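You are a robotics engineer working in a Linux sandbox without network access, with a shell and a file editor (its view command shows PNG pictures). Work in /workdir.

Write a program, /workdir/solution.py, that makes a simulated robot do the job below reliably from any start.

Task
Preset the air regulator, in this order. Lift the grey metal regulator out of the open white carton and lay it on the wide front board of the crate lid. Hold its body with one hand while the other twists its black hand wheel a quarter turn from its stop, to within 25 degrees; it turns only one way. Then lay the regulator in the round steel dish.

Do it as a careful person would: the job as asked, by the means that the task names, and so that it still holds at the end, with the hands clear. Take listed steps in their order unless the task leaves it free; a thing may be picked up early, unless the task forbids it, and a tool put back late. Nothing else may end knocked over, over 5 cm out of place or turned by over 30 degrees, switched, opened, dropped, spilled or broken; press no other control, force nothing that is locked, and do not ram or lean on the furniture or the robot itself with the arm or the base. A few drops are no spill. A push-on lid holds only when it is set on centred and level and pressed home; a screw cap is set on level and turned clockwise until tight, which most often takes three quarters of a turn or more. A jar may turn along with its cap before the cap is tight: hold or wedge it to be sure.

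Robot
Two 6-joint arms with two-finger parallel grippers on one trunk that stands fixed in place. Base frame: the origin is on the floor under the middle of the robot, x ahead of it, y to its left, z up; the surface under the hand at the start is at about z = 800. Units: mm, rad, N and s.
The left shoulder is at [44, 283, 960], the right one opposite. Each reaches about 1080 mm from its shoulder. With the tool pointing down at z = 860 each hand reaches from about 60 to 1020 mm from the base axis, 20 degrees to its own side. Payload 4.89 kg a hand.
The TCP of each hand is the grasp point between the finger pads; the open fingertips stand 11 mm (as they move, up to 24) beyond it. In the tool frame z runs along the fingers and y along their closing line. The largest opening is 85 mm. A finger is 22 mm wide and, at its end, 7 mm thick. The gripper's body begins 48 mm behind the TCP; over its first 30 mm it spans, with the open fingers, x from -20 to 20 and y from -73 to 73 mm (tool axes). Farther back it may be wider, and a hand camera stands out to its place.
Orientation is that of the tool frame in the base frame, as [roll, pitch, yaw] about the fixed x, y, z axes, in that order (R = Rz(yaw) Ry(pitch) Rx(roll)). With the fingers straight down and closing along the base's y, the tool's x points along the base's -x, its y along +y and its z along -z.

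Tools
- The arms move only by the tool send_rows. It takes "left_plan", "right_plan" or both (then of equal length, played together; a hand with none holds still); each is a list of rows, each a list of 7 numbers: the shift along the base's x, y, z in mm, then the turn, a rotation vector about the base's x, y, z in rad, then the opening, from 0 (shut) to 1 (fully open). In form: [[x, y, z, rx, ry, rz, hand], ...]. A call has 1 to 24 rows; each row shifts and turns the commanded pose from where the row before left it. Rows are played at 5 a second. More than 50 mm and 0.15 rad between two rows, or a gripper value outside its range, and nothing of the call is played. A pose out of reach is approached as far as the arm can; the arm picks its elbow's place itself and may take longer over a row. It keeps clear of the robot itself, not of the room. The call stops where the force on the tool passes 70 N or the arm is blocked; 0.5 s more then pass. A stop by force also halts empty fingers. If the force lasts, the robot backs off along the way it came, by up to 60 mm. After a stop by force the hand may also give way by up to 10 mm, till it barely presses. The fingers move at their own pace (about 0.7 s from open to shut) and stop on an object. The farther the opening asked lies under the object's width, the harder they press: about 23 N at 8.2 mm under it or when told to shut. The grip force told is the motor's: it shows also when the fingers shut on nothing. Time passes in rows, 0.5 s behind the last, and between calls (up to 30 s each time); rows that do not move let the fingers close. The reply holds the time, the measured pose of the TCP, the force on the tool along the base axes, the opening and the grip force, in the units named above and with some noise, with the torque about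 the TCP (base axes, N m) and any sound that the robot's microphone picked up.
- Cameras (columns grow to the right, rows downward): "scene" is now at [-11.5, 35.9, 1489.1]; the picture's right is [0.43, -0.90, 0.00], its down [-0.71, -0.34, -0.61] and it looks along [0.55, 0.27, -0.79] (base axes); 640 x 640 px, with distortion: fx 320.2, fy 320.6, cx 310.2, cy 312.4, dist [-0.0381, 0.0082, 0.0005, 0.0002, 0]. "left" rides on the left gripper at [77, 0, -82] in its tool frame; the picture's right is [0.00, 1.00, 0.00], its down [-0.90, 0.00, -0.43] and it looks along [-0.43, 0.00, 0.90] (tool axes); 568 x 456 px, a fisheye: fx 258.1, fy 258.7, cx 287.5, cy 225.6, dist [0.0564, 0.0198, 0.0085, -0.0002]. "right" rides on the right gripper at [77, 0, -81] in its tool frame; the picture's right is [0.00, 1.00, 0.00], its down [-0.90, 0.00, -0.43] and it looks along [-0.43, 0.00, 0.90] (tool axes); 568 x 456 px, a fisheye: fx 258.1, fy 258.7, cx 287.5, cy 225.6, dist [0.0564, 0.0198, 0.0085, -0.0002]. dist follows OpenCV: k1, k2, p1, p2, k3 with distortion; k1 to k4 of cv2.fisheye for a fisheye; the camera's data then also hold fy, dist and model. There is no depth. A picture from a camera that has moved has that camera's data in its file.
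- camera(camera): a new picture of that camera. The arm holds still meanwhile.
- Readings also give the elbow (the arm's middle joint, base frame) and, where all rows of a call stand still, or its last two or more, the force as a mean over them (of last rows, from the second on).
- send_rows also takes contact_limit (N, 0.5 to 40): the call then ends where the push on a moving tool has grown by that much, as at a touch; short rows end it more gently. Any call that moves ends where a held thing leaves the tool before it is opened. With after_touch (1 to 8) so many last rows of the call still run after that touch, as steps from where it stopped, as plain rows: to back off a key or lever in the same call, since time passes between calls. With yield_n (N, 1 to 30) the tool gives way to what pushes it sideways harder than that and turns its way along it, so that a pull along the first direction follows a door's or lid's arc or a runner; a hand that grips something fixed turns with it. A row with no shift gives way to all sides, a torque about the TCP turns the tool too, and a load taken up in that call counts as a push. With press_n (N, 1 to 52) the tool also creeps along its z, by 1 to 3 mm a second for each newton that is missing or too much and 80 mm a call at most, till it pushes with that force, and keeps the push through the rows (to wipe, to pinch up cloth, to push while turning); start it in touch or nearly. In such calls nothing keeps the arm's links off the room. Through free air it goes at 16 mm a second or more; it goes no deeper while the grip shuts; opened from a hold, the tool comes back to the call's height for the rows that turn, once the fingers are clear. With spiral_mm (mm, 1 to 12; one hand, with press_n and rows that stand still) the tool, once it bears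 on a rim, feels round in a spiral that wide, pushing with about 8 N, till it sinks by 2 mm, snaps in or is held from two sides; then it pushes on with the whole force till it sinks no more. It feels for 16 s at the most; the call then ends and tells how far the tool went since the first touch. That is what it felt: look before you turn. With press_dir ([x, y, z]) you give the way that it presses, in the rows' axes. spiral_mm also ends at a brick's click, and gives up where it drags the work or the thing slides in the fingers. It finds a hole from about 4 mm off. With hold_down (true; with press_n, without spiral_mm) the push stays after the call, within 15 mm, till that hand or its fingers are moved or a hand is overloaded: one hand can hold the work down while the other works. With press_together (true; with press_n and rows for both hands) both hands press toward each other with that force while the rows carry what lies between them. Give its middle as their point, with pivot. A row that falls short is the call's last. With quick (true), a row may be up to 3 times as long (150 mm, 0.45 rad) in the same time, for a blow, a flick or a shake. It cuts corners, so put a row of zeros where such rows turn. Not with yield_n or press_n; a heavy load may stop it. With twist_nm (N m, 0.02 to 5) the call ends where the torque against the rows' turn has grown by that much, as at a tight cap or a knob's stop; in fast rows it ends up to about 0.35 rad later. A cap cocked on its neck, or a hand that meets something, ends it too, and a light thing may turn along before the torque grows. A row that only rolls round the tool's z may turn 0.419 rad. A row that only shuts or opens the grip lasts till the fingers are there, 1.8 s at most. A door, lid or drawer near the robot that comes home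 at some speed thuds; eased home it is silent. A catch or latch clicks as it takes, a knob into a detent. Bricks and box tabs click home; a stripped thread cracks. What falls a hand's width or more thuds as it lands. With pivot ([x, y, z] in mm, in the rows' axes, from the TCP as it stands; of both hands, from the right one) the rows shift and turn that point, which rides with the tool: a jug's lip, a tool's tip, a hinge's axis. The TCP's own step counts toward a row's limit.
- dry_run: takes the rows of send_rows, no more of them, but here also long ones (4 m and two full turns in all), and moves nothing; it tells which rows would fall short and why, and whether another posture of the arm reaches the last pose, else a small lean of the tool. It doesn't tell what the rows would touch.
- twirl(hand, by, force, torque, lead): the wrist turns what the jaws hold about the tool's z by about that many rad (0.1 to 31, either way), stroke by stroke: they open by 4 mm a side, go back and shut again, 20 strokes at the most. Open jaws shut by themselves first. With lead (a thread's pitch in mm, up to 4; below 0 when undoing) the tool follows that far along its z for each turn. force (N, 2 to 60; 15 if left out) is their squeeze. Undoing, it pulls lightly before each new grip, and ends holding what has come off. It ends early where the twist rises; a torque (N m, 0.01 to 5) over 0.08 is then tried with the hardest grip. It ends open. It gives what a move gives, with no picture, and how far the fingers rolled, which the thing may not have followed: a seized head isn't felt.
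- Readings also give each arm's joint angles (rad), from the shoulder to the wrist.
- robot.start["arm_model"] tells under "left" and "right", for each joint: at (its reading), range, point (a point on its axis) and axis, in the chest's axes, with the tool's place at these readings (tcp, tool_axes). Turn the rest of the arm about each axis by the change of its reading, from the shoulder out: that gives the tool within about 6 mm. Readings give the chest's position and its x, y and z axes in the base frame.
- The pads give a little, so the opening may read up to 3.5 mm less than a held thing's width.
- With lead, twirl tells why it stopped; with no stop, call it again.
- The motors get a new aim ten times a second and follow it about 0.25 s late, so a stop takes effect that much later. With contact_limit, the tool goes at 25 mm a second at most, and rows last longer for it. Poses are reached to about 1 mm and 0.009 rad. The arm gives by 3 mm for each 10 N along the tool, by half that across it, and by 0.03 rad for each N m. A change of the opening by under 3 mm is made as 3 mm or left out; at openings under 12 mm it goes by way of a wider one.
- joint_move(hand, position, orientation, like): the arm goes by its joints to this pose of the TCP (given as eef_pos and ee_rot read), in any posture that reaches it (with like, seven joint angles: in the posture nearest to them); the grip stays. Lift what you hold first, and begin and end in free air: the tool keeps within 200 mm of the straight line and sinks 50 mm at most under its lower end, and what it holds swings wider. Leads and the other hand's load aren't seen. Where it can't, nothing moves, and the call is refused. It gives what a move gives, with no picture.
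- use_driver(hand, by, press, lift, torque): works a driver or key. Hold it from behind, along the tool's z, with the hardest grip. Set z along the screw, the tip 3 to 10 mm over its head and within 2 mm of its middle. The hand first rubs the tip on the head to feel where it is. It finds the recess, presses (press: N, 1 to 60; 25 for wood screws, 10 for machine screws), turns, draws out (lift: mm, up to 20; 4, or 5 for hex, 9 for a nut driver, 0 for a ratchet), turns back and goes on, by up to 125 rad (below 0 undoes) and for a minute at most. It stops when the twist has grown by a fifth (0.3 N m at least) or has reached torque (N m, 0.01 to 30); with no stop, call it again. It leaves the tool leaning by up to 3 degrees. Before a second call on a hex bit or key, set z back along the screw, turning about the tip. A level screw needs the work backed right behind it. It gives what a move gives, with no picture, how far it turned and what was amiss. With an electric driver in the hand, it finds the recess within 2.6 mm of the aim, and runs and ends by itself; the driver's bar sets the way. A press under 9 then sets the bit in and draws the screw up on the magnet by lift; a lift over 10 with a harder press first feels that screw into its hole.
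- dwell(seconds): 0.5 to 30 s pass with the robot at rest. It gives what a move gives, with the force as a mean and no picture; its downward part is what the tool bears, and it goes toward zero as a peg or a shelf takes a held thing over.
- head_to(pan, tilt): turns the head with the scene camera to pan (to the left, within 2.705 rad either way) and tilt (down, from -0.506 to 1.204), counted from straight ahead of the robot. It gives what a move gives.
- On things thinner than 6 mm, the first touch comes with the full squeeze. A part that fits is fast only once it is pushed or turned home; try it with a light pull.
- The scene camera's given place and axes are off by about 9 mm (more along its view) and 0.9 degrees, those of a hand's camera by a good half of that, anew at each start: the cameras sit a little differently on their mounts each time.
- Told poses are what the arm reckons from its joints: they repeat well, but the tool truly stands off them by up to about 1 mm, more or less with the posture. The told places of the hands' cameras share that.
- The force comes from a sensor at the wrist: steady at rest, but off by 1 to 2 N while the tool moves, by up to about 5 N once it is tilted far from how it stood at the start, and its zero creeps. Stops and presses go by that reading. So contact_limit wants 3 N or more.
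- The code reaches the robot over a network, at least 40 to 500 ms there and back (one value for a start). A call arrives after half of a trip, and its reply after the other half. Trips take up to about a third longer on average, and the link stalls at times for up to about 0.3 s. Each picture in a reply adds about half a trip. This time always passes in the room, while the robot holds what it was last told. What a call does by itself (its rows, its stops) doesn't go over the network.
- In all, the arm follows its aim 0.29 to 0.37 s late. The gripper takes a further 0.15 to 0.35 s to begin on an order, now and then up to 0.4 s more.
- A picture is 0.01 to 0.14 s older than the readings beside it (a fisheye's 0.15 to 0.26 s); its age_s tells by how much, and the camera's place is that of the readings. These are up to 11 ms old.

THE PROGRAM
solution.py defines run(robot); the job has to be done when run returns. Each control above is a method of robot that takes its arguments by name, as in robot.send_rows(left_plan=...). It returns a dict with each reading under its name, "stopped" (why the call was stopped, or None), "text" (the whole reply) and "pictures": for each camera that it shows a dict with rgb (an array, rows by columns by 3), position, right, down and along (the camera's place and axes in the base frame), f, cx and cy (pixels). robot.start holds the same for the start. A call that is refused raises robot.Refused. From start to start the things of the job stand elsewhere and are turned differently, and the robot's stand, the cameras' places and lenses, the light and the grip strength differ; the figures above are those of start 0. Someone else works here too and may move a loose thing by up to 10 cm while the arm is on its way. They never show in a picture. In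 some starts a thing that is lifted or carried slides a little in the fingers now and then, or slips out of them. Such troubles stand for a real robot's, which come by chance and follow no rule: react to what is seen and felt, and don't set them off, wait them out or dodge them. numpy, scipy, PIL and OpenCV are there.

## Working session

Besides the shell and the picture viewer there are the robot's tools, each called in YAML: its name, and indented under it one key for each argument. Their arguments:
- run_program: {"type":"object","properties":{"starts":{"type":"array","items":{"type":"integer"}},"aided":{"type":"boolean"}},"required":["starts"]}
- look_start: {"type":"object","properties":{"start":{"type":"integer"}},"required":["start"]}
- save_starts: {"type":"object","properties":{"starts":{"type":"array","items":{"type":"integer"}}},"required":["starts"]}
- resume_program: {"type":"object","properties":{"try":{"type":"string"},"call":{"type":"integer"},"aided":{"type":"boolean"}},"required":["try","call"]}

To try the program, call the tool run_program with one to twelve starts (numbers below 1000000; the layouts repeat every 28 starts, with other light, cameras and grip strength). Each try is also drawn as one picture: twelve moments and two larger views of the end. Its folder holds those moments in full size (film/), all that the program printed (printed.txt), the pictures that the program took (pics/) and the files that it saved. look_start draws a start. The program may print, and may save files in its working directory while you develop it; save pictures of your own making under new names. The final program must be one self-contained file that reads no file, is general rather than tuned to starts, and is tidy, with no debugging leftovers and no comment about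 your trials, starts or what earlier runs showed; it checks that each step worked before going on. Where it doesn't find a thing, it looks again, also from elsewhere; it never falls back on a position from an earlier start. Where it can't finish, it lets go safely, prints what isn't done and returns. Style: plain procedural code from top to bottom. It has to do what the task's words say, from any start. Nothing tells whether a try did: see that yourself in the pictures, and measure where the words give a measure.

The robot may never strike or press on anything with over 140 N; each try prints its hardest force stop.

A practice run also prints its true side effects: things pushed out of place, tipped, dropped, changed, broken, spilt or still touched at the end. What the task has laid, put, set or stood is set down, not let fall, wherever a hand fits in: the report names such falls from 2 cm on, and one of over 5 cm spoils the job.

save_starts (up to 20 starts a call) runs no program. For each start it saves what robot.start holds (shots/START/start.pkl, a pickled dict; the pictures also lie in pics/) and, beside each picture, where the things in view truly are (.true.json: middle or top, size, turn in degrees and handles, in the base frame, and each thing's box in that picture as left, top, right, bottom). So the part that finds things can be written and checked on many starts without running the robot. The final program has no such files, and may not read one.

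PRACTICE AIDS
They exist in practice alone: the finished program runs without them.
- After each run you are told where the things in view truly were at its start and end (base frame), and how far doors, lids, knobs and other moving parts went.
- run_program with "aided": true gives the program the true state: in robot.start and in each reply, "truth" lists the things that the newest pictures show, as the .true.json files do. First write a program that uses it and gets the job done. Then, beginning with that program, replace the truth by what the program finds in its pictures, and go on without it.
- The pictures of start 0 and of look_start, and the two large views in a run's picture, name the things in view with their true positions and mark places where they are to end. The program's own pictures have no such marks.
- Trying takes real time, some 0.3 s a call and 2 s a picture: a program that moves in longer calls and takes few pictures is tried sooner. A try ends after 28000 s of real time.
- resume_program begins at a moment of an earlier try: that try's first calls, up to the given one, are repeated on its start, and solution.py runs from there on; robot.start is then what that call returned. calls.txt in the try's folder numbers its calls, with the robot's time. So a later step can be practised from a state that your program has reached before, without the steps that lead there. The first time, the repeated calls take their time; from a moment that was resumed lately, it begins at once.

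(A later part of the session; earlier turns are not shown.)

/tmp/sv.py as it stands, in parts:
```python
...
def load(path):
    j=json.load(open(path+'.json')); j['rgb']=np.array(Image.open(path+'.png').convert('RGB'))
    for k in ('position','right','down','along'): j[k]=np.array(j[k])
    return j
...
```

View /tmp/m730.png

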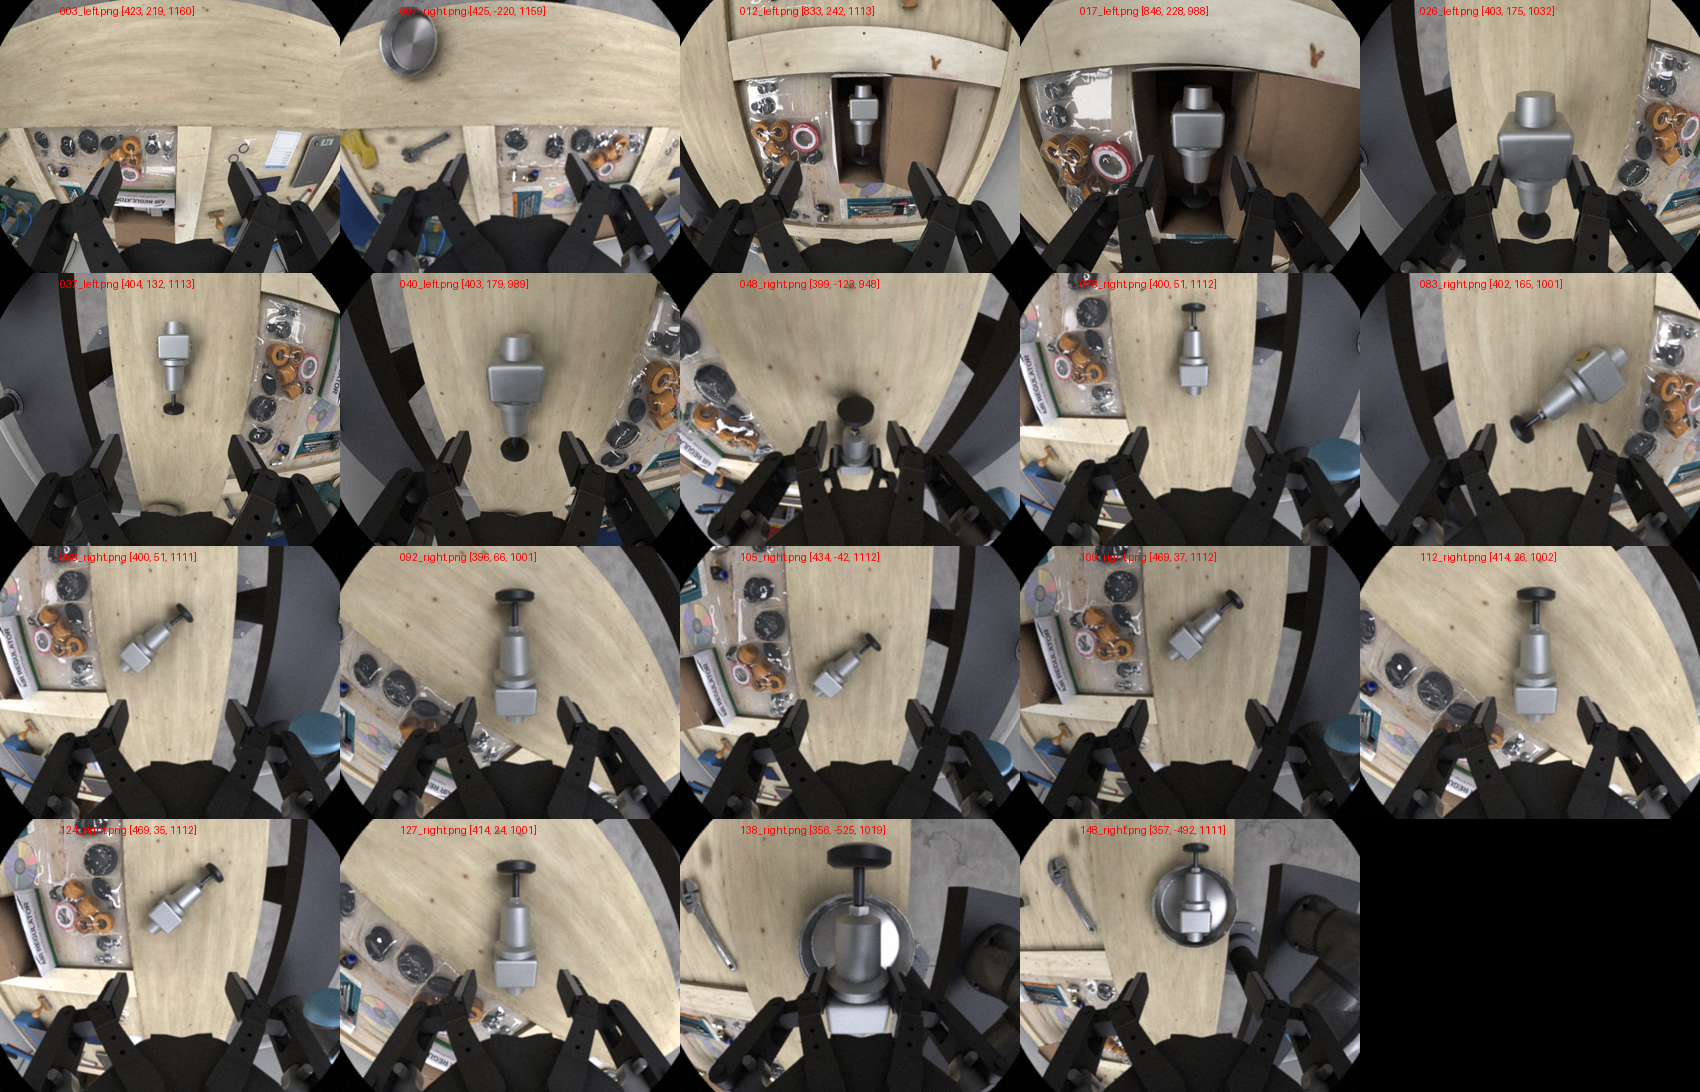

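View /tmp/ends.png

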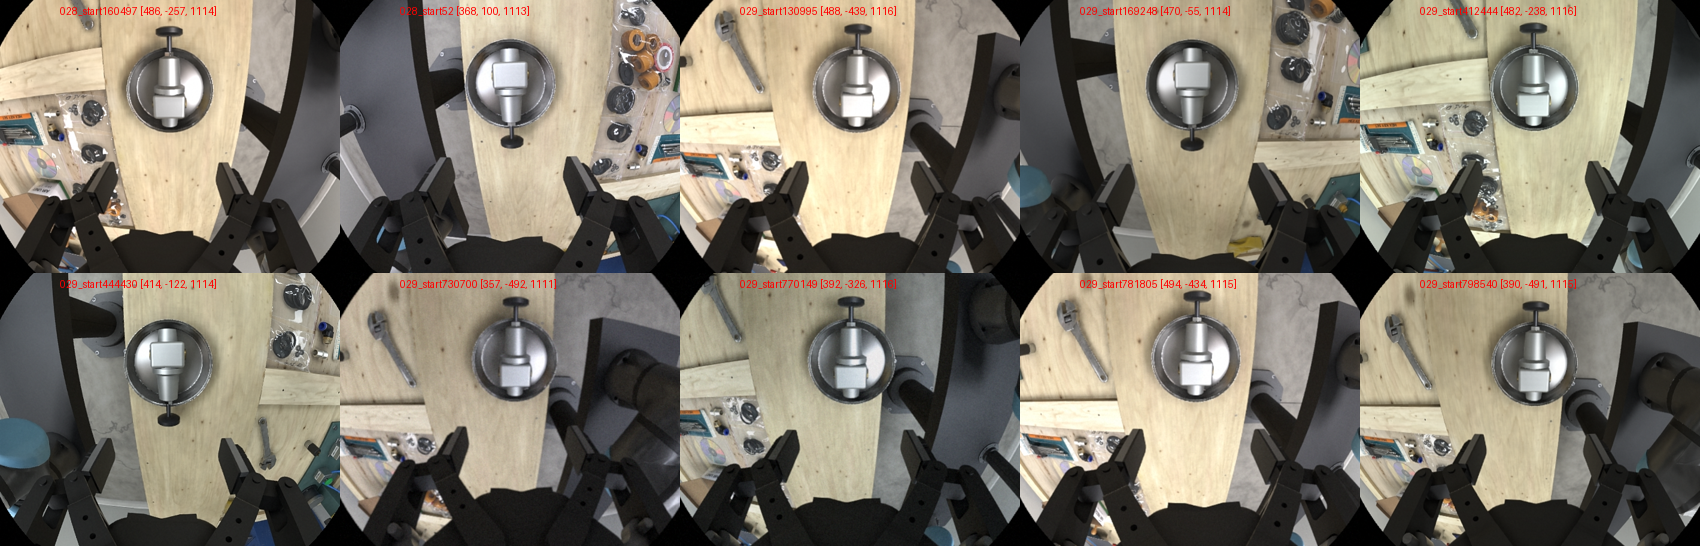

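```bash
cd /workdir; python3 - <<'E'
from PIL import Image, ImageDraw
import glob, json
pics=lambda d: sorted(f for f in glob.glob(d+'/pics/*.png') if '/000_' not in f)
W,H=240,193; c=7
rows=[]
for s,sl in (('444430',slice(3,10)),('798540',slice(3,10)),('781805',slice(7,14)),('412444',slice(2,9))):
    rows+=pics(f'runs/029_start{s}')[sl]
im=Image.new('RGB',(W*c,H*4))
for i,f in enumerate(rows):
    p=Image.open(f).convert('RGB').resize((W,H)); pos=json.load(open(f[:-4]+'.json'))['position']
    ImageDraw.Draw(p).text((20,5),f.split('/')[1][9:]+' '+f.split('/')[-1][:3]+' '+str([round(v) for v in pos]),fill=(255,0,0)); im.paste(p,((i%c)*W,(i//c)*H))
im.save('/tmp/extra.png')
E
sed -n 70,106p runs/029_start730700/calls.txt | tr '\n' ';'; echo
grep -nE "open\(|pickle|truth|import |print\(" solution.py; awk 'length>110' solution.py | wc -l; wc -l solution.py; grep -niE "start [0-9]|trial|earlier run|debug" solution.py
```

```text
70 136.4 s send_rows;71 137.5 s dwell;72 137.7 s camera;73 138.9 s send_rows;74 142.6 s send_rows;75 144.6 s send_rows;76 146.2 s send_rows;77 147.8 s send_rows;78 149.5 s dwell;79 151.3 s send_rows;80 152.9 s send_rows;81 154.9 s send_rows;82 156.0 s dwell;83 156.2 s camera;84 160.2 s send_rows;85 161.3 s dwell;86 161.5 s camera;87 164.2 s send_rows;88 165.3 s dwell;89 165.4 s camera;90 166.7 s send_rows;91 170.3 s send_rows;92 172.4 s send_rows;93 174.2 s send_rows;94 175.8 s dwell;95 177.6 s send_rows;96 179.2 s send_rows;97 181.4 s send_rows;98 182.6 s dwell;99 182.7 s camera;100 187.7 s send_rows;101 188.8 s dwell;102 189.0 s camera;103 190.3 s send_rows;104 193.9 s send_rows;105 196.1 s send_rows;106 197.7 s send_rows;
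6:import itertools
7:import math
9:import cv2
10:import numpy as np
11:from scipy.optimize import least_squares
12:from scipy.spatial.transform import Rotation
1046:    print("Not done: " + undone if undone else "Done: the regulator is preset and lies in the dish.")
0
1046 solution.py
```

View /tmp/extra.png

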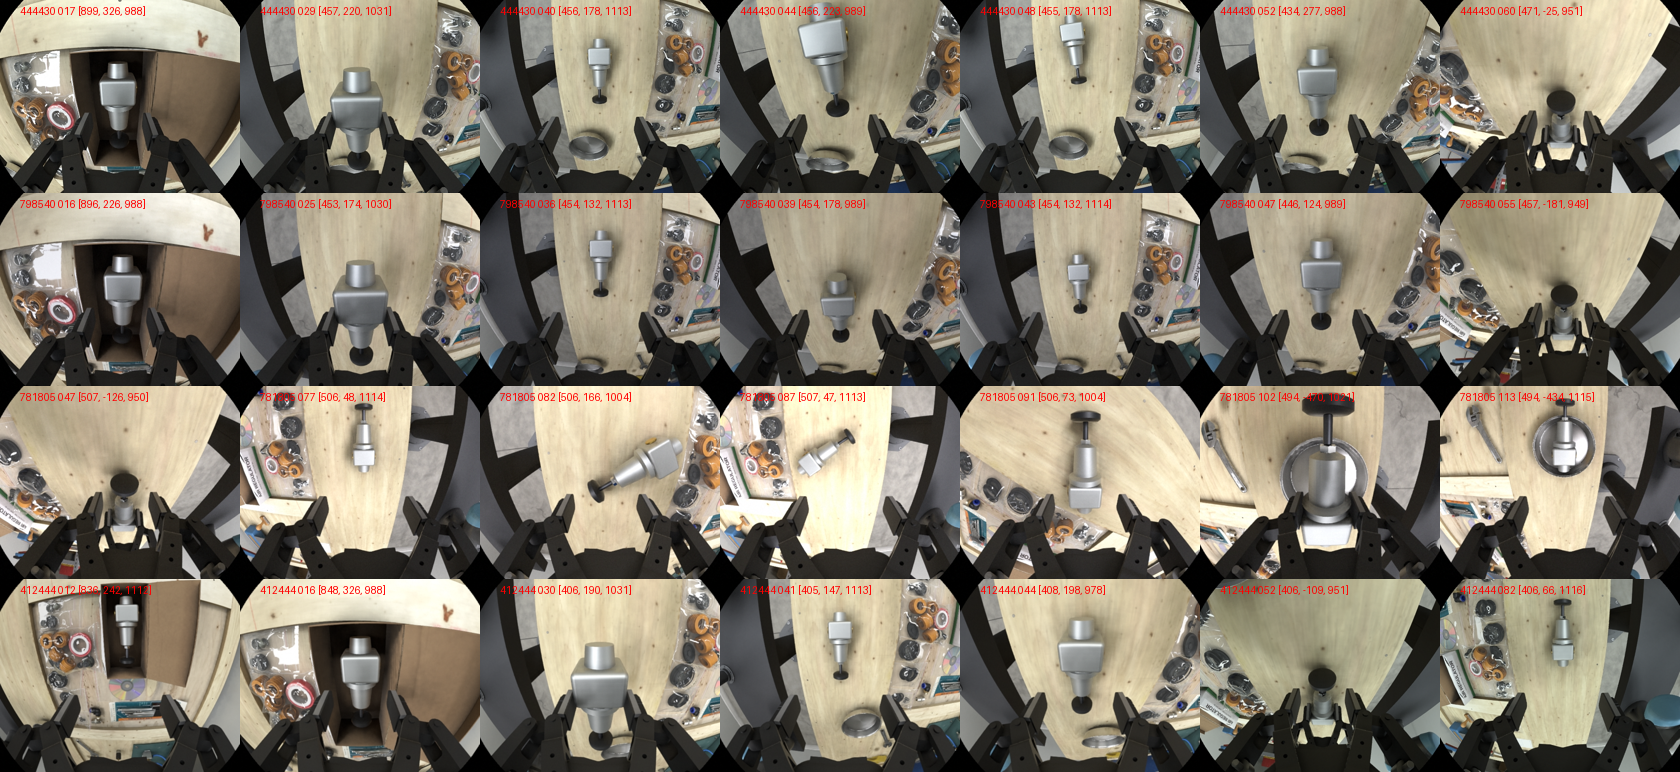

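```bash
cd /workdir; for d in runs/0*; do n=$(ls $d/*.pkl 2>/dev/null | wc -l); t=$(grep -c "truth" $d/solution.py 2>/dev/null); echo "$d pkl=$n truth=$t $(tail -n1 $d/printed.txt 2>/dev/null | cut -c1-70)"; done | grep -E "pkl=0|truth=0" | head -40
```

```text
runs/027_start20 pkl=0 truth=0 Done: the regulator is preset and lies in the dish.
runs/027_start21 pkl=0 truth=0 Done: the regulator is preset and lies in the dish.
runs/027_start22 pkl=0 truth=0 Done: the regulator is preset and lies in the dish.
runs/027_start23 pkl=0 truth=0 Done: the regulator is preset and lies in the dish.
runs/027_start24 pkl=0 truth=0 Not done: the regulator is not in the dish
runs/027_start25 pkl=0 truth=0 Done: the regulator is preset and lies in the dish.
runs/027_start26 pkl=0 truth=0 Done: the regulator is preset and lies in the dish.
runs/027_start27 pkl=0 truth=0 Done: the regulator is preset and lies in the dish.
runs/028_start160497 pkl=0 truth=0 Done: the regulator is preset and lies in the dish.
runs/028_start52 pkl=0 truth=0 Done: the regulator is preset and lies in the dish.
runs/029_start130995 pkl=0 truth=0 Done: the regulator is preset and lies in the dish.
runs/029_start169248 pkl=0 truth=0 Done: the regulator is preset and lies in the dish.
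runs/029_start412444 pkl=0 truth=0 Done: the regulator is preset and lies in the dish.
runs/029_start444430 pkl=0 truth=0 Done: the regulator is preset and lies in the dish.
runs/029_start730700 pkl=0 truth=0 Done: the regulator is preset and lies in the dish.
runs/029_start770149 pkl=0 truth=0 Done: the regulator is preset and lies in the dish.
runs/029_start781805 pkl=0 truth=0 Done: the regulator is preset and lies in the dish.
runs/029_start798540 pkl=0 truth=0 Done: the regulator is preset and lies in the dish.
```

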